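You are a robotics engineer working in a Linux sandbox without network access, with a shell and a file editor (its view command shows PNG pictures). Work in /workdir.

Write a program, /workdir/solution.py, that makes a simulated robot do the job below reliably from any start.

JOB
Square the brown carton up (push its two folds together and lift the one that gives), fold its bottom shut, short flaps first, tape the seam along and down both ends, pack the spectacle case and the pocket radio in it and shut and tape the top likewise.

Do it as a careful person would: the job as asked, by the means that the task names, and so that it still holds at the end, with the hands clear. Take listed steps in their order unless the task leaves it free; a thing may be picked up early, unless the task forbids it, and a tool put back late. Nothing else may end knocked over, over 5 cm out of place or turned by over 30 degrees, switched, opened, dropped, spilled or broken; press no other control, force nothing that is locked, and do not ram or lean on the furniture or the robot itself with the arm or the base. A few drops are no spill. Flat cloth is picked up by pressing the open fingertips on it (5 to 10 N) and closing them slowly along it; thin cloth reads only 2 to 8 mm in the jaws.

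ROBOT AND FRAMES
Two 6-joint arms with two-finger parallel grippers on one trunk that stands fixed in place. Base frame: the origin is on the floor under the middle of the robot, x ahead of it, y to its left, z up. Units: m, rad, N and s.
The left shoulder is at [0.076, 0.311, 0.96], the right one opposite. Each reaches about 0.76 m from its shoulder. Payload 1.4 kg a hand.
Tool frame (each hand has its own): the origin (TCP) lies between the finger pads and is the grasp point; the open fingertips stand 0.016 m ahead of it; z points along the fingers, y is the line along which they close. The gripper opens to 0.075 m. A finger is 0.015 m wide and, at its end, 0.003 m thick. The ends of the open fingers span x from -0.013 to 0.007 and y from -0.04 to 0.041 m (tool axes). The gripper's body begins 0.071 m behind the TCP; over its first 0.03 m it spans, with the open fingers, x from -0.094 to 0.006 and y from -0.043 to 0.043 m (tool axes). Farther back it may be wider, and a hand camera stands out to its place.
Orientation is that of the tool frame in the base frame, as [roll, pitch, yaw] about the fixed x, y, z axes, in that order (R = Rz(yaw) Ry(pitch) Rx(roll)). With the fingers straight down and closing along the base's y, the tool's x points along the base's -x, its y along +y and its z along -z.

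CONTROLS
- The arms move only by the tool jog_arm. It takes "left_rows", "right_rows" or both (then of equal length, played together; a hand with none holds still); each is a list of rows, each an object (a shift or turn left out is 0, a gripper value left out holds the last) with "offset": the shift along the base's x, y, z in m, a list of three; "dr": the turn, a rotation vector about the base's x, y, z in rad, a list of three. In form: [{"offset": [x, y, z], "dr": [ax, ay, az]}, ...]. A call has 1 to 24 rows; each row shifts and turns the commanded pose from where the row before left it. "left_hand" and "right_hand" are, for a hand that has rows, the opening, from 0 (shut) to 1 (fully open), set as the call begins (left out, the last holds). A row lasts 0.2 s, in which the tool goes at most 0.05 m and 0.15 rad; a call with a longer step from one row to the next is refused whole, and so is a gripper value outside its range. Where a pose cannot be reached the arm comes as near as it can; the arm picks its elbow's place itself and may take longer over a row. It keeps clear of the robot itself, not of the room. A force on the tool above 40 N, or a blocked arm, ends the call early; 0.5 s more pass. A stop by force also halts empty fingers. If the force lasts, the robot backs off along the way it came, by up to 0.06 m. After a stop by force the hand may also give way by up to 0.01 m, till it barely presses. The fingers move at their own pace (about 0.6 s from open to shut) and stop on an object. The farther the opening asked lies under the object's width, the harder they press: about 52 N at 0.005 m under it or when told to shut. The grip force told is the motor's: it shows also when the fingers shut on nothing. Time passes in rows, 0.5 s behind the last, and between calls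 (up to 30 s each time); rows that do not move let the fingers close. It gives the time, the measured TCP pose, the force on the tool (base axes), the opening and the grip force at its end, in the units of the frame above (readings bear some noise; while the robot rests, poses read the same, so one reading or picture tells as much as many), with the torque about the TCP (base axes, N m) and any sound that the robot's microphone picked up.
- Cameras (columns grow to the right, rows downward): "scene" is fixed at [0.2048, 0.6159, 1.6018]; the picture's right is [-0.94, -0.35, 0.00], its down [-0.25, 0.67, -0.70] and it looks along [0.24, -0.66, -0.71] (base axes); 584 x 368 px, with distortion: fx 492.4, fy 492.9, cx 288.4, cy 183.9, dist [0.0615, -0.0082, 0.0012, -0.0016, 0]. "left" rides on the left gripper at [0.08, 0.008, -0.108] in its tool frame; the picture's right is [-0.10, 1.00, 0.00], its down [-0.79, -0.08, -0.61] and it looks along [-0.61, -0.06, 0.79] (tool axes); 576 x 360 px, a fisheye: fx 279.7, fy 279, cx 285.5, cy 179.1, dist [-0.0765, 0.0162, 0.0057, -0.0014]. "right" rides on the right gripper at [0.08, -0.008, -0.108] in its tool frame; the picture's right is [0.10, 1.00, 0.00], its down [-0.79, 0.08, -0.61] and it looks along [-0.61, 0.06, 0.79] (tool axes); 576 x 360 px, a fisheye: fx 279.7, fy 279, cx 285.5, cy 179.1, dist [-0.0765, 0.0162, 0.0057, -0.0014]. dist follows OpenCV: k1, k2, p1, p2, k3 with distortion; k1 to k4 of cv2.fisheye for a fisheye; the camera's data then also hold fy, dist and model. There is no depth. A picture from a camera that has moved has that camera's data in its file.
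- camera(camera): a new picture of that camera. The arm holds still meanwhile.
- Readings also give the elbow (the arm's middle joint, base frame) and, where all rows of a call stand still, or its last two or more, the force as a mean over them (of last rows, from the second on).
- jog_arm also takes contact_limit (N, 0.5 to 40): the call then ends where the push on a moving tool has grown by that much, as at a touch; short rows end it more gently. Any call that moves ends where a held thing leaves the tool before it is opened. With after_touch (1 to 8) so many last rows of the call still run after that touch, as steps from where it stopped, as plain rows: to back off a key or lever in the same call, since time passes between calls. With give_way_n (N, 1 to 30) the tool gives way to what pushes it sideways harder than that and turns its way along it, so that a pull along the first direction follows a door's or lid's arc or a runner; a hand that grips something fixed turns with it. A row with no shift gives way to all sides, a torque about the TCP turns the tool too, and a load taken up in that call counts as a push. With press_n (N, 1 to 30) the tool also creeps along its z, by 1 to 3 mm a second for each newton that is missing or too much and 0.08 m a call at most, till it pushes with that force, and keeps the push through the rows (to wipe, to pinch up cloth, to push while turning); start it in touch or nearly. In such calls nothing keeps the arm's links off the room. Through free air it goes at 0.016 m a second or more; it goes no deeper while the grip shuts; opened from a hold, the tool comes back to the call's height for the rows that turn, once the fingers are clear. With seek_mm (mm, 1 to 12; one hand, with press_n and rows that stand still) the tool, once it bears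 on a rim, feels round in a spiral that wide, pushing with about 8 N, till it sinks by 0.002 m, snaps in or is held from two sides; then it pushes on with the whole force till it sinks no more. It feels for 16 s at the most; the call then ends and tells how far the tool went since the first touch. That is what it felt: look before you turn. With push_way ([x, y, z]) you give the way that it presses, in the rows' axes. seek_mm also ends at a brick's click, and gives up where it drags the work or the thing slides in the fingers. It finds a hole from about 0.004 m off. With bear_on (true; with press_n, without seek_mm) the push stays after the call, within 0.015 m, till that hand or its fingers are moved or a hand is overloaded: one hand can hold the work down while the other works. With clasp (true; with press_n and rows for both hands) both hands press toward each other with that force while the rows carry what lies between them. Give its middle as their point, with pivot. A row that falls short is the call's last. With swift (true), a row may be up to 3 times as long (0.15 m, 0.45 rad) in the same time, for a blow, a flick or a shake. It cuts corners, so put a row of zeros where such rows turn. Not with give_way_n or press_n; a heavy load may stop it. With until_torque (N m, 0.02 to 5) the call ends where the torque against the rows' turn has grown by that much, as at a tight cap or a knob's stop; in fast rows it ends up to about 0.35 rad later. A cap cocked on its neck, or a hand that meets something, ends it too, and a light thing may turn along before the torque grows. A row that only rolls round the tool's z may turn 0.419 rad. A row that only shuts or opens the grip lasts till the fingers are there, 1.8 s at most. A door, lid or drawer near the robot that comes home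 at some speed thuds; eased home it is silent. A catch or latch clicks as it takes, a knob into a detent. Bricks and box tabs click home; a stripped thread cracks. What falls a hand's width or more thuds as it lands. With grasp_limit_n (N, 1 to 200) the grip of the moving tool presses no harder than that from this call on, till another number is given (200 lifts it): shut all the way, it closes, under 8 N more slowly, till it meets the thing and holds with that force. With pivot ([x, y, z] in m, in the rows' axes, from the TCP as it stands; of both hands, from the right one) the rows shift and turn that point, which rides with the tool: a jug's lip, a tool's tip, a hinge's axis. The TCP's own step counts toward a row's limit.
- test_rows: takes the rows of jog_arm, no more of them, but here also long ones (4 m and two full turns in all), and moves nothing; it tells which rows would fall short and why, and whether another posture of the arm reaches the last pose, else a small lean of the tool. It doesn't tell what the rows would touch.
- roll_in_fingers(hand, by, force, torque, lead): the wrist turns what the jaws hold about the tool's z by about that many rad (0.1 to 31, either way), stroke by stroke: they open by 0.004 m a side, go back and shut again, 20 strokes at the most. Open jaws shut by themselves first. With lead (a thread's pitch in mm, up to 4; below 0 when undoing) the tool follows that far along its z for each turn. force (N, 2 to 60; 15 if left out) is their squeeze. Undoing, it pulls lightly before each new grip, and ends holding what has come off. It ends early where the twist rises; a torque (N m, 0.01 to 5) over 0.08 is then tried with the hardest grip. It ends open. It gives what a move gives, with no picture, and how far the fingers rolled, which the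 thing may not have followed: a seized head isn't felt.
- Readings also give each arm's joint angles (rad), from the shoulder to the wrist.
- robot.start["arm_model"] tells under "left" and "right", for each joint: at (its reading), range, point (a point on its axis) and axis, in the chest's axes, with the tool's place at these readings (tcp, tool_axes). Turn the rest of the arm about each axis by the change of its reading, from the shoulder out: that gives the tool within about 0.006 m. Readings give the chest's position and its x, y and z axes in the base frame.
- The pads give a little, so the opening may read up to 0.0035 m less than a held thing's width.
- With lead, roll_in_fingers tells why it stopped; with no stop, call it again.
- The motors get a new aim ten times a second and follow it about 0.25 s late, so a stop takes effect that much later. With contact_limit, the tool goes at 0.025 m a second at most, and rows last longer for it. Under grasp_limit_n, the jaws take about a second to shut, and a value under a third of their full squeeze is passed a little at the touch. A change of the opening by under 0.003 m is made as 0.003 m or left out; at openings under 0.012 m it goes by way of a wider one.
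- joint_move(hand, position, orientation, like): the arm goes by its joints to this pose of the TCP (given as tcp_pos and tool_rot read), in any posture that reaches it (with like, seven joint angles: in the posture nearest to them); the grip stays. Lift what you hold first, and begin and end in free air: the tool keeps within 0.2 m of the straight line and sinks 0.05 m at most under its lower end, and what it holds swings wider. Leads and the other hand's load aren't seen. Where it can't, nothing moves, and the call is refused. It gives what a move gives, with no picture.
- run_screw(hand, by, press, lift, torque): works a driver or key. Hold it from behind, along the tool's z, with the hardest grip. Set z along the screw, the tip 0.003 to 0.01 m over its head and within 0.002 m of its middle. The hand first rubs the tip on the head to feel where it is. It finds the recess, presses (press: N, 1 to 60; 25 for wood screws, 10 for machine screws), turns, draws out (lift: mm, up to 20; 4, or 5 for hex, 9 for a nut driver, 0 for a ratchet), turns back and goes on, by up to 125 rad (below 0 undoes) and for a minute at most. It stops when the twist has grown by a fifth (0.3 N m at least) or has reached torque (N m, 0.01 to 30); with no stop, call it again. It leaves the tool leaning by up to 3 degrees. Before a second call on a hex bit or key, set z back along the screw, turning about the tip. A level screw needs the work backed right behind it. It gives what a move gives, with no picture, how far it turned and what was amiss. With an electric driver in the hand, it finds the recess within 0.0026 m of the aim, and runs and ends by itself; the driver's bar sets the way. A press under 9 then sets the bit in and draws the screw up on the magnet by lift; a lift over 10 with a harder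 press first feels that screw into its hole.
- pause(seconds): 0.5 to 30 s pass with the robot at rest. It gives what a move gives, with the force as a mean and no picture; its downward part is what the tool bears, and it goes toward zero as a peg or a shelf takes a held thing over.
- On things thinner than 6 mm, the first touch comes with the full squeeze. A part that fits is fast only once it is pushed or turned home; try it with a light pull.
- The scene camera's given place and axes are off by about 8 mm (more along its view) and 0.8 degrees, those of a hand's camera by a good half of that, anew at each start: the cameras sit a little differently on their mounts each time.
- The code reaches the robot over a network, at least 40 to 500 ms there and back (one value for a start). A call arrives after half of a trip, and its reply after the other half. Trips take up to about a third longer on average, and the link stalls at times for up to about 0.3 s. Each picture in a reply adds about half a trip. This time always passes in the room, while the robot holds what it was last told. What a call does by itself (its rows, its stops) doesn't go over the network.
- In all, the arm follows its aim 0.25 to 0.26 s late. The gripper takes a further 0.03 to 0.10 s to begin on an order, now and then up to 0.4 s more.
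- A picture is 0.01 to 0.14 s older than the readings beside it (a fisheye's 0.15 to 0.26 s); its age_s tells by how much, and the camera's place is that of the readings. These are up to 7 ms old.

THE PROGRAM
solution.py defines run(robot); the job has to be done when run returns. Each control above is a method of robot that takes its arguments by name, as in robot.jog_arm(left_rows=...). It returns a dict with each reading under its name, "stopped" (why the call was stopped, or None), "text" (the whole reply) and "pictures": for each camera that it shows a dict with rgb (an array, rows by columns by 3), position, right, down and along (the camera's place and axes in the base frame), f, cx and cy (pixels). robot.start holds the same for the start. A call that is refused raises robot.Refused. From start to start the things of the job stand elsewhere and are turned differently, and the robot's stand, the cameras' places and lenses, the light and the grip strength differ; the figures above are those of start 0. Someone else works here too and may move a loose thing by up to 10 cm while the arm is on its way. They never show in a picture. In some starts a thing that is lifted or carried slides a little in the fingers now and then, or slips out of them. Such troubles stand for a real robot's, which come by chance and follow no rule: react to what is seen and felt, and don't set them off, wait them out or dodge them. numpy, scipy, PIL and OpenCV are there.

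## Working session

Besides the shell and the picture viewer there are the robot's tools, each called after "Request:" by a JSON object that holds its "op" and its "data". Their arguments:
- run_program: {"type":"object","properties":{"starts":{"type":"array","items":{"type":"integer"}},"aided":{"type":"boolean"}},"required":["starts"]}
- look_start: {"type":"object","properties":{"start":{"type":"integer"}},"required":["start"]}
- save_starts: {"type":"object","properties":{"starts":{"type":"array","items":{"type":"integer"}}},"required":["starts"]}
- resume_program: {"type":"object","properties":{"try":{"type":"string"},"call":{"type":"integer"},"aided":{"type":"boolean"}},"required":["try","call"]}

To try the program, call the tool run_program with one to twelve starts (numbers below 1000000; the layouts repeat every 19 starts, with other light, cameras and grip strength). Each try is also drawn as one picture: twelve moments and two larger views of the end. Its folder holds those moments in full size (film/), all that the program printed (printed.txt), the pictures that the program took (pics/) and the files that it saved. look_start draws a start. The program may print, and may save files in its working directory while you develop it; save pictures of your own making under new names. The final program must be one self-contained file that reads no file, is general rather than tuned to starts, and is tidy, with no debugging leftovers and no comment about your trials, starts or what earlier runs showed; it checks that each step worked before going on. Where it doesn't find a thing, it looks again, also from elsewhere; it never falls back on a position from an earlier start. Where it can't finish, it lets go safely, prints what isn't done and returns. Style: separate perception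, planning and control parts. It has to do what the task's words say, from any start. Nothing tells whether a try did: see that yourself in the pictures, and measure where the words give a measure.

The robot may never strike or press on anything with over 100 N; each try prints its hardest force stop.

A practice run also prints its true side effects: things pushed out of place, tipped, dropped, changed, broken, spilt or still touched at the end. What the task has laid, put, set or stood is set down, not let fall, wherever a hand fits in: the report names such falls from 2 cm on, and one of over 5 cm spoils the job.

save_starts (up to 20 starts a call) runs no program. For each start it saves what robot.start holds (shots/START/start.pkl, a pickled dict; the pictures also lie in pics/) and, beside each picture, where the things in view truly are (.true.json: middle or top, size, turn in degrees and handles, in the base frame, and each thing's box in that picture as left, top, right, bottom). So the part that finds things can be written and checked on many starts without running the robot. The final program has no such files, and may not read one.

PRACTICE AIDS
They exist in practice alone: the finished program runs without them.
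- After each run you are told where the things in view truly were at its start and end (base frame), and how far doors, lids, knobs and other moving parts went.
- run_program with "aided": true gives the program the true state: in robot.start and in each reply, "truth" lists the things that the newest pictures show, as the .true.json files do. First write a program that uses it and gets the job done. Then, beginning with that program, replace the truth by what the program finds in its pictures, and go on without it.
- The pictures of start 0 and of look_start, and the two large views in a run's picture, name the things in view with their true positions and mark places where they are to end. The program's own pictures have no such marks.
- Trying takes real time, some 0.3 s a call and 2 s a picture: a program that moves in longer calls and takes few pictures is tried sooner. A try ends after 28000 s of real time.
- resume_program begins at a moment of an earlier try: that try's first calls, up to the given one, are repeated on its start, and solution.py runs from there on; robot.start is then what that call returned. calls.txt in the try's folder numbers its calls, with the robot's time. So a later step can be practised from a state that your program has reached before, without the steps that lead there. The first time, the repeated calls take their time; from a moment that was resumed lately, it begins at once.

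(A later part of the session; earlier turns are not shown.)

```bash
cd /workdir; cat dev/src/5_*
```

```text
# ======================================================================================================================
# Planning
# ======================================================================================================================
@dataclass(frozen=True, eq=False)
class Aim:
    """The tool's point `at` (in its own frame) is to be at `point`, pushing with `force`."""
    point: np.ndarray
    axes: np.ndarray
    force: np.ndarray = field(default_factory=ZERO.copy)
    at: np.ndarray = field(default_factory=TIP.copy)

    def pose(self):
        return self.point - self.axes @ self.at, self.axes

    def moved(self, shift, force=ZERO):
        return Aim(self.point + shift, self.axes, force, self.at)


def poses_of(aims):
    return tuple(map(np.array, zip(*(aim.pose() for aim in aims))))


def room(spheres, boxes, other=None):
    """The free distance round each sphere: to the table, the trunk, the boxes and the other arm's spheres."""
    centres = spheres[..., :3]
    free = np.minimum(centres[..., 2] - TABLE, box_distance(centres, boxes + [TRUNK]))
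    if other is not None:
        free = np.minimum(free, sphere_distance(centres, other) - np.minimum(1.5 * spheres[..., 3], 0.025))
    return free - spheres[..., 3]


def route(arm, start, goal, shape, boxes, other):
    """Joint angles to pass through on the way to the goal, or None. Near its ends the way may be as tight as they."""
    levers = np.array([0.45, 0.45, 0.35, 0.2, 0.2, 0.08])
    steps = np.linspace(0, 1, 17)[:, None]
    rng = np.random.default_rng(0)

    def far(a, b):
        return norm((a - b) * levers)

    def free(q):
        return room(arm.spheres(q, shape), boxes, other).min(-1)

    at_start, at_goal = free(start) - 0.002, free(goal) - 0.002

    def clear(q):
        need = np.minimum(0.03, np.minimum(at_start + 0.15 * far(q, start), at_goal + 0.15 * far(q, goal)))
        return (free(q) >= need) & (arm.solve(*arm.pose(q))[1] > 0)

    def joined(a, b):
        return clear(a[..., None, :] + (b - a)[..., None, :] * steps[1:-1]).all(-1)

    if joined(start, goal):
        return [goal]
    firsts = seconds = np.empty((0, 6))
    for spread in (0.2, 0.35, 0.5, 0.6, 0.8, 0.8):
        vias = start + (goal - start) * rng.random((200, 1)) + spread * rng.normal(size=(200, 6))
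        vias = np.clip(vias, arm.LOW + 0.1, arm.HIGH - 0.1)
        vias = vias[clear(vias)]
        out, home = joined(start, vias), joined(goal, vias)
        if (out & home).any():
            vias = vias[out & home]
            return [vias[np.argmin(far(vias, start) + far(vias, goal))], goal]
        firsts, seconds = np.vstack([firsts, vias[out]]), np.vstack([seconds, vias[home]])
        if len(firsts) and len(seconds):
            length = far(firsts, start)[:, None] + far(firsts[:, None], seconds) + far(seconds, goal)
            i, j = np.unravel_index(np.argsort(length, axis=None)[:120], length.shape)
            good = np.flatnonzero(joined(firsts[i], seconds[j]))
            if len(good):
                return [firsts[i[good[0]]], seconds[j[good[0]]], goal]
    return None


def viewpoint(hand, target, wanted, boxes, other):
    """An aim from which the hand's camera has the target in the free part of its picture, near the wanted place."""
    arm, place, shape = ARMS[hand], camera_mount(hand)[0], hand_spheres(OPEN)

    def poses(p):
        eye = wanted + p[:, :3]
        sight = unit(target - eye)
        axes = frame(sight, unit(arm.base - target) * [1, 1, 0] - 0.5 * UP) @ about(2, p[:, 3]) @ about(1, 0.3 + p[:, 4])
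        return eye - axes @ place, axes

    def score(p):
        q, margin = arm.solve(*poses(p))
        ease = np.minimum(margin / 0.2, room(arm.spheres(q, shape), boxes, other).min(-1) / 0.045)
        return np.minimum(ease, 1) - 2 * norm(p[:, :3]) - 0.05 * np.abs(p[:, 3]) - 6 * p[:, 4] ** 2

    tcp, axes = poses(maximise(score, np.zeros(5), [0.05, 0.05, 0.05, 0.5, 0.06])[1][None])
    return Aim(tcp[0], axes[0], at=ZERO)


def ease(hand, tcp, axes, scenes, shape, other=None):
    """How easily a hand takes a row of poses, each among its own boxes: 1 is ample, below 0 it cannot."""
    q, margin = ARMS[hand].solve(tcp, axes)
    spheres = ARMS[hand].spheres(q, shape)
    free = np.stack([room(spheres[..., k, :, :], boxes, other) for k, boxes in enumerate(scenes)], -2)
    from_tips = np.r_[norm((shape[:, :3] - TIP) * [1, 0, 1]), np.ones(len(Arm.LINK_RADII))]
    return np.minimum(np.minimum(margin / 0.35, (free / np.minimum(0.25 * from_tips, 0.02)).min(-1)), 1.2)


def overall(eases):
    return eases.min(-1) + 0.1 * eases.mean(-1)


ATTITUDES = np.array([tool(yaw, tilt, roll) for yaw in range(0, 360, 20) for tilt in (10, 28, 46, 64, 80)
                      for roll in range(0, 360, 30)])


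def attitude(hand, points, shares, scenes, other=None, tilt=90):
    """The easiest axes for a shut hand whose tip goes through the points, as a function of the share of the way."""
    points, shape = np.array(points), hand_spheres(0)

    def rate(axes):
        eases = ease(hand, points - axes @ TIP, axes, scenes, shape, other)
        return overall(eases - 3 * np.maximum(cos(tilt) + axes[..., 2, 2], 0))

    def varied(seed, p, shares):
        return turned(p[..., None, 3:] * (2 * np.clip(shares, 0, 1)[:, None] - 1)) @ turned(p[..., None, :3]) @ seed

    seeds = ATTITUDES[:, None].repeat(len(points), 1)
    seeds = seeds[np.argsort(-ARMS[hand].solve(points - seeds @ TIP, seeds)[1].min(-1))[:300]]
    scores, best = rate(seeds), []
    for _ in range(3):
        seed = seeds[np.argmax(scores), 0]
        scores[(seeds[:, 0] * seed).sum((1, 2)) > 2.2] = -np.inf
        best.append((*maximise(lambda p: rate(varied(seed, p, shares)) - 0.15 * norm(p[:, 3:]), np.zeros(6),
                               [0.2] * 3 + [0.12] * 3), seed))
    score, p, seed = max(best, key=lambda found: found[0])
    note('attitude', hand, score)
    return (lambda share: varied(seed, p, [share])[0]), score


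def footing(carton, world):
    """How well a carton is placed: 1 if it is well on the table and clear of the other things, below 0 if it is not."""
    hull = carton.hull()[0]
    inside = carton.x - world.front - (0.06 if carton.lying or carton.shut else np.abs(hull.axes[0]) @ hull.half)
    return min(inside, *(plan_distance(hull, box) for box in world.surroundings())) / 0.018


class Squaring:
    """The aims that raise the walls of a lying carton: the left hand backs its left fold, the right drives the other."""
    TIP_CORNERS = lattice((-0.013, 0.007), (-0.003, 0.003), 0.016)

    def __init__(self, carton):
        self.carton, self.along = carton, carton.along
        self.left_fold = carton.place + TABLE * UP - (HALF_LENGTH + HALF_WIDTH * cos(carton.corner)) * self.along
        for self.left_swing in (10, -8, -18):
            if ARMS['left'].solve(*self.backing(0).pose())[1] > 0.4:
                break
        for self.right_swing in (0, 10, 20, 30):
            if ARMS['right'].solve(*self.ramping(12, 0.03).pose())[1] > 0.25:
                break

    def right_fold(self, corner):
        return self.left_fold + 2 * (HALF_LENGTH + HALF_WIDTH * cos(corner)) * self.along + 2 * HALF_WIDTH * sin(corner) * UP

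    def raised(self, corner):
        """The carton with its left fold where it is and its walls at another angle."""
        place = self.left_fold + (HALF_LENGTH + HALF_WIDTH * cos(corner)) * self.along
        return replace(self.carton.at(place, self.carton.yaw), corner=corner)

    def nudge(self, point, side, swing, tilt, lean, force):
        """The tips' lowest corner is at the point's height and their leading corner over it."""
        axes = tool(self.carton.yaw + 90 - side * swing, tilt) @ about(0, np.radians(side * lean))
        corners = self.TIP_CORNERS @ axes.T
        leading = corners[np.argmax(corners @ (side * self.along + 0.3 * UP))]
        return Aim(point - [leading[0], leading[1], corners[:, 2].min()] + axes @ TIP, axes, force)

    def backing(self, corner, off=0.0, up=0.0, force=ZERO):
        point = self.left_fold - off * self.along + up * UP
        return self.nudge(point, 1, self.left_swing, 5, np.interp(corner, [20, 90], [33, 42]), force)

    def prising(self, corner, off=0.0, up=0.002, force=ZERO):
        """The tips' corner on the right fold, low enough for a push toward the left fold to lift it."""
        share = np.clip((corner - 15) / 30, 0, 1)
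        point = self.right_fold(corner) + off * self.along + (up - 0.005 * min(1, corner / 10)) * UP
        return self.nudge(point, -1, 30 * (1 - share), 28 + 4 * share, 15 + 27 * share, force)

    def ramping(self, corner, off=0.0, up=0.0, force=ZERO):
        """The sloping back of the shut fingers under the raised right fold."""
        lean, back = np.interp(corner, [12, 95, 125], [28, 0, -5]), heading(self.carton.yaw - self.right_swing)
        axes = frame(-UP * cos(lean) - back * sin(lean) + (0.3 + self.right_swing / 150) * self.carton.across, back)
        point = self.right_fold(corner) + (off + 0.002) * self.along + (2 * CARD + up) * UP
        return Aim(point, axes, force, np.array([-0.031, 0, -0.001]))

    def ease(self, boxes):
        stations = {'left': [self.backing(0, 0.02), self.backing(90)],
                    'right': [self.prising(0, 0.02), self.prising(14, 0.035), self.ramping(12, 0.025), self.ramping(50),
                              self.ramping(90), self.ramping(135)]}
        worst = np.inf
        for hand, aims in stations.items():
            q, margin = ARMS[hand].solve(*poses_of(aims))
            spheres = ARMS[hand].spheres(q, hand_spheres(0))
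            free = box_distance(spheres[..., :3], boxes + [TRUNK]) - spheres[..., 3]
            worst = min(worst, margin.min() / 0.25, free.min() / 0.015)
        return min(worst, 1) + (self.left_swing - self.right_swing) / 300


def squaring_place(world):
    """The nearest place at which the flat carton can be squared with ease."""
    carton, boxes = world.carton, world.surroundings()

    def rate(x, y, yaw):
        there = carton.at((x, y), yaw)
        way = norm(there.place - carton.place) + 0.003 * abs(yaw - carton.yaw)
        return min(Squaring(there).ease(boxes), footing(there, world)) - 0.8 * way

    score, best = maximise(lambda p: np.array([rate(*row) for row in p]), [min(carton.x, 0.48), carton.y, -90],
                           [0.025, 0.03, 8], 40, 6)
    note('squaring place', score, best, rate(carton.x, carton.y, carton.yaw), Squaring(carton.at(best, best[2])).left_swing, Squaring(carton.at(best, best[2])).right_swing)
    return carton if rate(carton.x, carton.y, carton.yaw) > score - 0.3 else carton.at(best, best[2])


class Upending:
    """How the left hand stands a lying carton up: by its upper flap, about its far lower edge, just above the table.

    A pinch is given by the fingers' slant in the flap's plane, their place along the flap and the flap's first bend.
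    """
    GAP, REACH = 0.044, 0.053

    def __init__(self, carton, target, pinch=None):
        self.carton, self.target, self.pinch = carton, target, pinch

    def pose(self, share):
        """The carton's middle and axes."""
        carton, target = self.carton, self.target
        start, end = carton.place + carton.depth * carton.across, target.place - SIDE * target.across
        moved = np.interp(share, [0.1, 0.75], [0, 1])
        edge = start + moved * (end - start) + (TABLE + np.interp(share, [0, 0.1, 0.8, 1], [0, 0.018, 0.018, 0])) * UP
        axes = yawed(carton.toward(target, moved).yaw) @ about(0, np.radians(np.interp(share, [0.03, 0.9], [90, 0])))
        return edge + axes @ [0, SIDE, carton.depth], axes

    def tool_pose(self, share, back, pinch):
        """The TCP and the tool's axes for rows of pinches; the bend also makes up for the carton's sag on the way."""
        slant, side, bend = np.moveaxis(np.clip(pinch, (0, -0.05, 0), (75, 0.05, 18)), -1, 0)
        bend = bend * np.interp(share, [0, 0.3], [1, 0]) + np.interp(share, [0, 0.3, 0.85, 1], [0, 6, 8, 0])
        flap = about(0, -np.radians(bend))
        point = np.stack([side - back / 2, 0 * side + CARD / 2, 0 * side + self.REACH + back], -1)
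        own = [0, HALF_WIDTH, HALF_HEIGHT] + np.einsum('...ij,...j->...i', flap, point)
        centre, axes = self.pose(share)
        return centre + own @ axes.T, axes @ flap @ about(1, np.radians(180 - slant))

    def aim(self, share, back=0.0, force=ZERO):
        return Aim(*self.tool_pose(share, back, self.pinch), force, ZERO)

    def astride(self, back):
        """The open fingers on either side of the unbent flap."""
        return Aim(self.tool_pose(0, back, self.pinch * [1, 1, 0.3])[0], self.aim(0).axes, at=ZERO)

    def choose_pinch(self, boxes):
        stations = ((0, 0.06), (0, 0), (0.3, 0), (0.6, 0), (0.85, 0), (1, 0), (1, 0.06))
        parts = [part for number, part in enumerate(self.carton.own_parts()) if number not in (3 * FAR, 3 * FAR + 1)]
        scenes = [boxes + placed(parts, *self.pose(share)) for share, _ in stations]

        def rate(pinches):
            tcp, axes = (np.stack(part, 1) for part in zip(*(self.tool_pose(*at, pinches) for at in stations)))
            eases = ease('left', tcp, axes, scenes, hand_spheres(self.GAP))
            return overall(np.minimum(eases, 1)) - np.abs(pinches) @ [0, 4, 0.01]

        score, self.pinch = maximise(rate, (55, -0.01, 12), (10, 0.015, 5), 40, 5)
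        note('upending', score, self.pinch * [1, 1000, 1])
        return self


@dataclass(frozen=True, eq=False)
class Grasp:
    """How the tool sits on a kind of thing: the TCP and the tool's axes in the thing's own frame."""
    kind: type
    point: np.ndarray
    axes: np.ndarray

    def in_tool(self, points):
        return (points - self.point) @ self.axes

    def shape(self):
        """Spheres round the hand and the thing, in the tool frame."""
        spheres = self.kind.own_spheres()
        spheres[:, :3] = self.in_tool(spheres[:, :3])
        return np.vstack([hand_spheres(self.kind.width), spheres])

    def on(self, thing, up=0.0, force=ZERO):
        """The aim that holds the thing where it is, or above that."""
        return Aim(thing.centre + up * UP, thing.axes @ self.axes, force, self.in_tool(ZERO))


CARRYING = Grasp(Gun, ZERO, tool(0, 20))
TAPING = Grasp(Gun, ZERO, tool(0, 10, 180))


class Seam:
    """The way of the tape over a standing carton, from its right end to its left.

    A station is the roller's place along the carton and above its top, and the dip of the gun's nose.
    """
    WALL, OVER, LOW = END + Gun.ROLLER_RADIUS, Gun.ROLLER_RADIUS, -0.045
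    START = [(0.175, -0.01, 80), (0.155, LOW, 80), (WALL, LOW, 80), (WALL, 0.0, 80), (0.07, OVER, 72)]
    MIDDLE = [(0.03, OVER, 52), (-0.02, OVER, 40)]
    FINISH = [(-0.07, OVER, 35), (-0.11, OVER, 30), (-WALL, -0.01, 28), (-WALL, LOW, 28), (-WALL, LOW, 56)]

    def __init__(self, carton):
        self.carton, self.along = carton, carton.along
        self.tilt = np.interp(norm((carton.top - ARMS['left'].base) * [1, 1, 0]) + 0.3 * (carton.top[2] - 0.905),
                              [0.58, 0.7], [38, 60])

    def rolling(self, along, up, dip, push=0.0, lift=0.0, grasp=TAPING):
        gun = frame(-self.carton.across, self.along * cos(dip) - UP * sin(dip))
        return Aim(self.carton.top + along * self.along + up * UP, gun @ grasp.axes, push * self.along + lift * UP,
                   grasp.in_tool(Gun.ROLLER))

    def pressing(self, up=0.0, force=ZERO):
        """The left hand's open fingers on both long flaps."""
        return Aim(self.carton.top - 0.025 * self.along + up * UP, tool(self.carton.yaw, self.tilt), force)

    def swept(self, stations):
        """Spheres round the right arm and the gun at the stations."""
        q = ARMS['right'].solve(*poses_of([self.rolling(*station) for station in stations]))[0]
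        return ARMS['right'].spheres(q, TAPING.shape()).reshape(-1, 4)

    def ease(self, boxes):
        aims = [self.rolling(*station) for station in self.START + self.MIDDLE + self.FINISH]
        taping = ease('right', *poses_of(aims), [boxes] * len(aims), TAPING.shape())
        pressing = ease('left', *poses_of([self.pressing(), self.pressing(0.07)]), [boxes] * 2, hand_spheres(0.05),
                        self.swept(self.START[:-1]))
        return min(taping.min(), pressing.min())

    def steadying(self, boxes):
        """Where the left fingertips can hold the carton down, near its middle and clear of the tape gun's finish."""
        carton, other, shape = self.carton, self.swept(self.FINISH), hand_spheres(0)

        def aims(p):
            offsets = np.clip(p[:, :2], [-0.085, 0], [0.07, 0.06])
            points = carton.top + offsets @ np.array([self.along, carton.across]) + 0.002 * UP
            return points, tool(carton.yaw + p[:, 2], p[:, 3], p[:, 4]), np.abs(offsets) @ [1.5, 4]

        def rate(p):
            points, axes, aside = aims(p)
            eases = ease('left', (points - axes @ TIP)[:, None], axes[:, None], [boxes + carton.hull()], shape, other)
            return np.minimum(eases[:, 0], 1) - aside - 0.3 * axes[:, 2, 2]

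        score, best = max((maximise(rate, [-0.04, 0.03, swing, 45, roll], [0.04, 0.03, 25, 12, 35], 80, 10)
                           for swing, roll in ((-30, 0), (-50, 60), (-50, -60))), key=lambda found: found[0])
        points, axes, _ = aims(best[None])
        note('steadying', score, best)
        return Aim(points[0], axes[0])


class Stroke(namedtuple('Stroke', 'wall side angle')):
    """A fingertip's push on a flap: how far aside from its middle, and to which angle."""

    def angle_at(self, carton, share):
        return np.interp(share, [0, 1], [carton.flaps[self.wall], self.angle])

    def touch(self, carton, share, off=0.0):
        """The fingertip's place at a share of the stroke, and the flap's normal."""
        angle = self.angle_at(carton, share)
        point, normal = carton.on_flap(self.wall, angle, np.interp(angle, [60, 140], [0.06, 0.042]), self.side)
        return point + off * normal, normal

    def force(self, carton, share):
        bend = self.angle_at(carton, share) - carton.flaps[self.wall]
        return np.interp(bend, [0, 25, 100, 150], [1, 3, 3.5, 5]) * (1 if self.wall < NEAR else 1.4)


def folding_attitude(hand, carton, strokes, boxes, other=None):
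    """A hand's attitude for its stroke. Unless the other hand's spheres are given, it keeps to its half of the carton."""
    shares, offs = (0, 0, 0.25, 0.5, 0.75, 1), (0.025, 0.004, 0.004, 0.004, 0.004, 0.004)
    if other is None:
        boxes = boxes + [Box(carton.centre - SIDES[hand] * 0.092 * carton.along, carton.axes, np.array([0.1, 0.14, 0.4]))]
    stages = [carton.folded({s.wall: s.angle_at(carton, share) for s in strokes.values()}) for share in shares]
    points = [strokes[hand].touch(carton, share, off)[0] for share, off in zip(shares, offs)]
    return attitude(hand, points, shares, [stage.parts() + boxes for stage in stages], other)


def easiest_strokes(carton, choices, boxes, others):
    """The first choice of strokes that is easy enough, else the easiest; and the hands' attitudes for it."""
    best = (-np.inf,)
    for strokes in choices:
        found = {hand: folding_attitude(hand, carton, strokes, boxes, others.get(hand)) for hand in strokes}
        score = min(score for _, score in found.values())
        note('strokes', list(strokes.values()), [score for _, score in found.values()])
        if score > best[0]:
            best = score, strokes, {hand: axes for hand, (axes, _) in found.items()}
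        if score > 0.7:
            break
    return best[1:]


def folding_place(carton, world):
    """Where, and how turned, both hands reach the standing carton's short flaps with ease."""
    def rate(x, y, yaw):
        return min(footing(carton.at((x, y), yaw), world), 1) - np.hypot(3 * (x - 0.42), 2 * (y + 0.13)) - 0.015 * abs(yaw + 80)

    score, best = maximise(lambda p: np.array([rate(*row) for row in p]), [0.44, -0.16, -80], [0.03, 0.05, 4], 48, 6)
    note('folding place', score, best)
    return carton.at(best, best[2])


def taping_place(carton, world):
    """Where, and how turned, the standing carton is best taped."""
    boxes = world.surroundings(Gun.name)
    shut = carton.folded(dict.fromkeys(range(4), 90))

    def rate(x, y, yaw):
        there = shut.at((x, y), yaw)
        placing = min(footing(there, world), (x - world.front - 0.07) / 0.02)
        return min(Seam(there).ease(boxes), placing, 1) - 1.5 * np.hypot(x - 0.44, y + 0.14) - 0.005 * abs(yaw + 47)

    score, best = maximise(lambda p: np.array([rate(*row) for row in p]), [0.45, -0.16, -47], [0.025, 0.04, 6], 32, 5)
    note('taping place', score, best)
    return carton.at(best, best[2])


def lying_place(world):
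    """Where the carton is to lie after rolling over an edge that stays on the table."""
    def rate(x, y, yaw):
        there = Carton(x, y, yaw, shut=True)
        edge = x - (HALF_HEIGHT + FLAP) * there.across[0] - END * abs(there.along[0]) - world.front
        return min(footing(there, world), edge / 0.02, 1) - 2 * np.hypot(x - 0.49, y + 0.15) - 0.01 * abs(yaw + 75)

    score, best = maximise(lambda p: np.array([rate(*row) for row in p]), [0.5, -0.17, -78], [0.03, 0.04, 6], 48, 6)
    note('lying place', score, best)
    return Carton(*best, shut=True)


def parking_place(gun, work, world):
    """Where the tape gun can be laid down from the carrying grasp and taken in the taping grasp, clear of the work."""
    boxes, body = world.surroundings(Gun.name), Gun.own_spheres()[:, :3]

    def rate(x, y, yaw):
        there = gun.at((x, y), yaw)
        aims = [grasp.on(there, up) for grasp in (CARRYING, TAPING) for up in (0, 0.09)]
        way = np.array([body @ yawed(on.yaw).T + on.centre for on in (gun.toward(there, t) for t in (0.3, 0.6, 1))])
        clear = min((norm((way[-1] - work.place)[:, :2]).min() - 0.17) / 0.05, box_distance(way, boxes).min() / 0.04,
                    (x - world.front - 0.04) / 0.05)
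        eases = ease('right', *poses_of(aims), [boxes] * len(aims), hand_spheres(0.055))
        return min(eases.min(), clear, 1) - norm(there.place - gun.place) - 0.002 * abs(yaw - gun.yaw)

    score, best = maximise(lambda p: np.array([rate(*row) for row in p]), [gun.x, gun.y - 0.03, 55], [0.03, 0.04, 15], 40, 6)
    note('parking place', score, best)
    return gun.at(best, best[2])


class Packing:
    """How the left hand stands an item in the carton: toward its right end, clear of the left flap's sweep.

    The item is gripped near that end, so that the hand's camera fits in too, and leans so that the fingers do.
    """
    BERTHS = {Case: (0.028, 0.023, 10, 0.038), Radio: (0.042, -0.032, -10, 0.025)}

    def __init__(self, kind, turn=0):
        self.kind, self.turn = kind, turn
        self.along, self.across, self.lean, ahead = self.BERTHS[kind]
        self.grasp = Grasp(kind, ahead * heading(turn) + (kind.half[2] - 0.013) * UP, tool(turn, 38))

    def way(self, carton):
        """The item over the flaps, within them, and in its place."""
        stations = ((self.kind.half[0] - 0.093, 0.6, 0.187), (self.along, 0.8, 0.135), (self.along, 1, 2 * CARD + 0.002))
        return [self.kind(*(carton.place + along * carton.along + share * self.across * carton.across)[:2],
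                          carton.yaw + self.turn, TABLE + up, share * self.lean * cos(self.turn))
                for along, share, up in stations]

    def ease(self, stations, boxes):
        aims = [self.grasp.on(item) for item in stations]
        return ease('left', *poses_of(aims), [boxes] * len(aims), hand_spheres(self.kind.width + 0.01)).min()


def packing_for(item, world):
    """The way round in which the item is more easily taken."""
    stations, boxes = [item, replace(item, base=item.base + 0.08)], world.surroundings(item.name)
    note('packing for', [Packing(type(item), turn).ease(stations, boxes) for turn in (0, 180)])
    return max((Packing(type(item), turn) for turn in (0, 180)), key=lambda packing: packing.ease(stations, boxes))


def packing_place(carton, world):
    """Where the open carton is within easy reach of the left hand."""
    boxes = world.surroundings()

    def rate(x, y, yaw):
        there = carton.at((x, y), yaw)
        reach = min(Packing(kind).ease(Packing(kind).way(there), boxes) for kind in Packing.BERTHS)
        return min(reach, footing(there, world), 1) - 1.5 * np.hypot(x - 0.44, y + 0.12) - 0.005 * abs(yaw + 55)

    score, best = maximise(lambda p: np.array([rate(*row) for row in p]), [0.42, -0.14, -55], [0.04, 0.05, 10], 48, 6)
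    note('packing place', score, best)
    return carton.at(best, best[2])
```

```bash
cd /workdir; cat dev/src/6_* dev/src/8_*
```

```text
# ======================================================================================================================
# Control
# ======================================================================================================================
class Arms:
    """Drives the soft arms. Their commands lead the aims by what the wanted force, the load and friction take."""
    MOST_BIAS = np.array([0.04, 0.04, 0.04, 0.1, 0.1, 0.1])

    def __init__(self, robot, calibration):
        self.robot, self.calibration, self.reading = robot, calibration, robot.start
        self.command = {hand: read_pose(self.reading, hand) for hand in HANDS}
        self.aim = {hand: Aim(*self.pose(hand), at=ZERO) for hand in HANDS}
        self.bias = {hand: np.zeros(6) for hand in HANDS}
        self.load = {hand: None for hand in HANDS}
        self.sounds = ''

    def pose(self, hand):
        offsets, shift = self.calibration.offsets(hand)
        tcp, axes = ARMS[hand].pose(read_joints(self.reading, hand) + offsets)
        return tcp + shift, axes

    def point(self, hand, at=TIP):
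        tcp, axes = self.pose(hand)
        return tcp + axes @ at

    def joints(self, hand):
        return ARMS[hand].solve(*self.pose(hand))[0]

    def gap(self, hand):
        return self.reading[hand + '_finger_gap']

    def shape(self, hand, gap=0.0):
        """Spheres round the hand and what it carries, in the tool frame."""
        return self.load[hand].shape() if self.load[hand] else hand_spheres(max(gap, self.gap(hand)))

    def spheres(self, hand):
        return ARMS[hand].spheres(self.joints(hand), self.shape(hand))

    def call(self, control, **arguments):
        reply = getattr(self.robot, control)(**arguments)
        if 'left_tcp_pos' in reply:
            self.reading = reply
        self.sounds += str(reply.get('heard', ''))
        return reply

    def wait(self, seconds):
        self.call('pause', seconds=seconds)

    def follow(self, paths, step, **options):
        """Takes the commands of the hands through their lists of poses, in rows of at most `step`."""
        rows = {hand: [] for hand in paths}
        last = {hand: self.command[hand] for hand in paths}
        for poses in zip(*paths.values()):
            moves = [(tcp - last[hand][0], turn_between(last[hand][1], axes)) for hand, (tcp, axes) in zip(paths, poses)]
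            count = int(max(max(norm(shift) / step, norm(turn) / 0.145) for shift, turn in moves)) + 1
            for hand, (shift, turn) in zip(paths, moves):
                rows[hand] += [{'offset': (shift / count).tolist(), 'dr': (turn / count).tolist()}] * count
            last = dict(zip(paths, poses))
        for first in range(0, max(map(len, rows.values())), 24):
            reply = self.call('jog_arm', **{hand + '_rows': rows[hand][first:first + 24] for hand in rows}, **options)
            if reply['stopped'] or any('out of reach' in key for key in reply):
                for hand in HANDS if reply['stopped'] else paths:
                    self.command[hand] = read_pose(self.reading, hand)
                raise Halted(reply['stopped'] or 'a pose was out of reach')
        self.command.update(last)

    def lead(self, hand, aim):
        """The command that brings the tool to an aim."""
        arm, load = ARMS[hand], self.load[hand]
        offsets, shift = self.calibration.offsets(hand)
        q = arm.solve(*aim.moved(-shift).pose())[0]
        ahead = self.bias[hand] - offsets + arm.lead(q, aim.at, aim.force)
        if load:
            ahead = ahead + arm.lead(q, load.in_tool(load.kind.MASS_CENTRE), load.kind.WEIGHT * UP)
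        return arm.pose(np.clip(q + ahead, arm.LOW + 0.01, arm.HIGH - 0.01))

    def send(self, aims, step=0.02, **options):
        """Moves each hand through its list of aims. Gives how far each is off its last aim."""
        self.aim.update({hand: path[-1] for hand, path in aims.items()})
        self.follow({hand: [self.lead(hand, aim) for aim in path] for hand, path in aims.items()}, step, **options)
        return {hand: self.point(hand, path[-1].at) - path[-1].point for hand, path in aims.items()}

    def learn(self, hand, excused=ZERO):
        """Takes most of the hand's error into its commands, but for the part that is due to what it touches."""
        wanted = ARMS[hand].solve(*self.aim[hand].moved(excused).pose())[0]
        self.bias[hand] = np.clip(self.bias[hand] + 0.7 * (wanted - self.joints(hand)), -self.MOST_BIAS, self.MOST_BIAS)

    def sweep(self, aims_at, values, step=0.02):
        """Moves the hands through the aims that a function gives them for each of the values."""
        stations = [aims_at(value) for value in values]
        return self.send({hand: [aims[hand] for aims in stations] for hand in stations[0]}, step)

    def track(self, aims_at, values, step=0.02, feel=ZERO):
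        """Sweeps and learns; in the direction `feel` the hands' places are left to what they touch."""
        errors = self.sweep(aims_at, values, step)
        for hand, error in errors.items():
            self.learn(hand, feel * (error @ feel))
        return errors

    def reach(self, aims, step=0.02, within=0.003):
        """Goes straight to one aim for each hand, in free air, and trims."""
        for _ in range(3):
            errors = self.track(lambda _: aims, range(2), step)
            if max(norm(error) for error in errors.values()) < within:
                break

    def grip(self, hand, gap, rows=5, **options):
        self.follow({hand: [self.command[hand]] * rows}, 0.01, **{hand + '_hand': gap / OPEN}, **options)

    def travel(self, hand, aim, boxes, gap=None):
        """Goes to an aim round the boxes and the other arm; the fingers go to `gap` on the way."""
        arm, here = ARMS[hand], self.joints(hand)
        goal, margin = arm.solve(*aim.pose())
        way = route(arm, here, goal, self.shape(hand, gap or 0.0), boxes, self.spheres(OTHER[hand]))
        if margin < 0 or way is None:
            raise Trouble(f'the {hand} hand finds no way to {aim.point.round(2)}')
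        path = []
        for there in way:
            tcp, axes = arm.pose(np.linspace(here, there, 11))
            rows = max(norm(np.diff(tcp, axis=0)).max() / 0.04, norm(turn_between(axes[:-1], axes[1:])).max() / 0.125)
            path += [Aim(*arm.pose(q), at=ZERO) for q in np.linspace(here, there, int(10 * rows) + 2)[1:]]
            here = there
        self.bias[hand] = np.zeros(6)
        self.send({hand: path[:-1] + [aim]}, 0.048, **({} if gap is None else {hand + '_hand': gap / OPEN}))


class Eyes:
    """Takes the pictures and keeps the world up to date with them."""

    def __init__(self, arms, world):
        self.arms, self.world, self.calibration, self.tints = arms, world, arms.calibration, {}

    def view(self, name, picture, reading):
        joints = {hand: read_joints(reading, hand) for hand in HANDS}
        robot = np.vstack([ARMS[hand].spheres(joints[hand], self.arms.shape(hand)) for hand in HANDS])
        view = View(name, picture, joints.get(name), robot, self.tints.get(name))
        self.tints[name] = view.tint
        return self.calibration.correct(view)

    def shoot(self, names=HANDS + ('scene',)):
        self.arms.wait(0.5)
        return [self.view(name, self.arms.call('camera', camera=name)['pictures'][name], self.arms.reading)
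                for name in names]

    def first_views(self):
        """New views and those from the start; the open fingers in them tell where the hands' cameras sit."""
        start = self.arms.robot.start
        views = self.shoot()
        views += [self.view(name, picture, start) for name, picture in start['pictures'].items()]
        for hand in HANDS:
            self.calibration.mount[hand] = mount_shift(hand, [view for view in views if view.name == hand])
        return [self.calibration.correct(view) for view in views]

    def survey(self, views):
        """Looks for all things anywhere on the table. Tells whether those of the job were found."""
        things = [search(views, Carton(0.48, -0.2, -90, corner=2), (0.2, 0.35, 90))[0],
                  search(views, Gun(0.48, -0.45, 0), (0.2, 0.45, 180))[0]]
        for view in views:
            if view.name in HANDS:
                align(view, things)
        things = [sighting.thing for sighting in self.calibration.fit(views, things, [], (14, 10, 7, 5, 3, 3))]
        views = [self.calibration.correct(view) for view in views]
        radio = search(views, Radio(0.48, 0.15, 0), (0.2, 0.3, 90))[0]
        things += [radio, search(views, Case(radio.x, radio.y, radio.yaw), (0.2, 0.2, 90))[0]]
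        sightings = self.calibration.fit(views, things, [])
        carton, gun, radio, case = (sighting.thing for sighting in sightings)
        tray = search(views, Tray(*(radio.place + case.place)[:2] / 2, case.yaw), (0.06, 0.06, 30))[0]
        leaflet = search(views, Leaflet(0.7, -0.15, -90), (0.18, 0.3, 40))[0]
        carton = carton.at(carton.place, wrap(carton.yaw + 90, 180) - 90)
        for thing in (carton, gun.at(gun.place, wrap(gun.yaw)), radio, case, tray, leaflet):
            self.world.put(thing)
        self.world.front = front_edge(views)
        note('survey', [s.agreement for s in sightings], self.world.things, self.world.front)
        return all(sighting.agreement > 0.45 for sighting in sightings)

    def locate(self, name, views):
        """Fits a thing where it should be, else near there. Tells whether it was found."""
        thing, screens = self.world.things[name], self.world.obstacles(name)
        for spread in (None, (0.12, 0.12, 35)):
            views = [self.calibration.correct(view) for view in views]
            guess = search(views, thing, spread)[0] if spread else thing
            sighting = self.calibration.fit(views, [guess], screens, (20, 14, 9, 6, 4, 3))[0]
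            note('locate', name, sighting.agreement, sighting.doubt, sighting.thing)
            if sighting.agreement > 0.6 and sighting.doubt < 0.009:
                self.world.put(sighting.thing)
                return True
        return False


# ======================================================================================================================
# The job
# ======================================================================================================================
class Job(Worker):
    """The steps of the job, made of the skills."""

    def square_up(self):
        for _ in range(4):
            target = squaring_place(self.world)
            if target.apart(self.world.carton) < 0.01:
                break
            self.drag(target)
            self.check(Carton.name)
        self.prise(20)
        self.check(Carton.name)
        self.erect(4)
        self.check(Carton.name)

    def stand_up(self):
        self.upend(folding_place(replace(self.world.carton, lying=False), self.world))
        self.check(Carton.name)

    def stand_open(self):
        self.upend(packing_place(replace(self.world.carton, lying=False), self.world))
        self.check(Carton.name)

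    def fold_bottom(self):
        self.fold(*({'left': Stroke(LEFT, side, 154), 'right': Stroke(RIGHT, side, 154)} for side in (-0.04, 0)))
        self.arms.wait(8)
        note('peek', 'held')
        self.let_go(*HANDS)
        self.world.put(self.world.carton.folded({LEFT: 90, RIGHT: 90}))
        self.work = taping_place(self.world.carton, self.world)
        self.shift(self.work)
        self.fold({'left': Stroke(FAR, -0.018, 90), 'right': Stroke(NEAR, 0.018, 90)})
        note('peek', 'held')
        self.let_go(*HANDS)
        self.world.put(self.world.carton.folded({NEAR: 53, FAR: 53}))

    def fold_top(self):
        self.shift(folding_place(self.world.carton, self.world))
        self.fold(*({'left': Stroke(LEFT, side, 152), 'right': Stroke(RIGHT, -0.033, 97)} for side in (-0.04, 0)))
        self.arms.wait(8)
        note('peek', 'held')
        self.let_go('left')
        self.world.put(self.world.carton.folded({LEFT: 90}))
        self.fold({'left': Stroke(FAR, -0.04, 90)})
        note('peek', 'held')
        self.let_go('right')
        self.fold({'right': Stroke(NEAR, 0.04, 90)})
        note('peek', 'held')
        self.let_go(*HANDS)
        self.world.put(self.world.carton.folded({NEAR: 53, FAR: 53}))
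        self.work = taping_place(self.world.carton, self.world)
        self.shift(self.work)

    def park_gun(self):
        self.gun_home = self.check(Gun.name)
        self.move_gun(parking_place(self.gun_home, self.work, self.world))

    def seal(self):
        gun = self.take('right', TAPING, 200)
        self.arms.send({'right': [TAPING.on(gun, 0.1)]})
        self.tape()
        self.go({'right': TAPING.on(gun, 0.1)})
        self.lay('right', gun)
        self.check(Carton.name)

    def turn_over(self):
        self.tip_over(lying_place(self.world))
        self.check(Carton.name)

    def steps(self):
        return [('finding the things', self.survey), ('squaring the carton up', self.square_up),
                ('standing it bottom up', self.stand_up), ('folding the bottom shut', self.fold_bottom),
                ('laying the tape gun ready', self.park_gun), ('taping the bottom', self.seal),
                ('turning the carton over', self.turn_over), ('standing it on its bottom', self.stand_open),
                ('packing the spectacle case', lambda: self.pack(Case.name)),
                ('packing the pocket radio', lambda: self.pack(Radio.name)), ('folding the top shut', self.fold_top),
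                ('taping the top', self.seal), ('putting the tape gun back', lambda: self.move_gun(self.gun_home))]


def run(robot):
    job = Job(robot)
    for name, step in job.steps():
        note('STEP', name)
        step()
```

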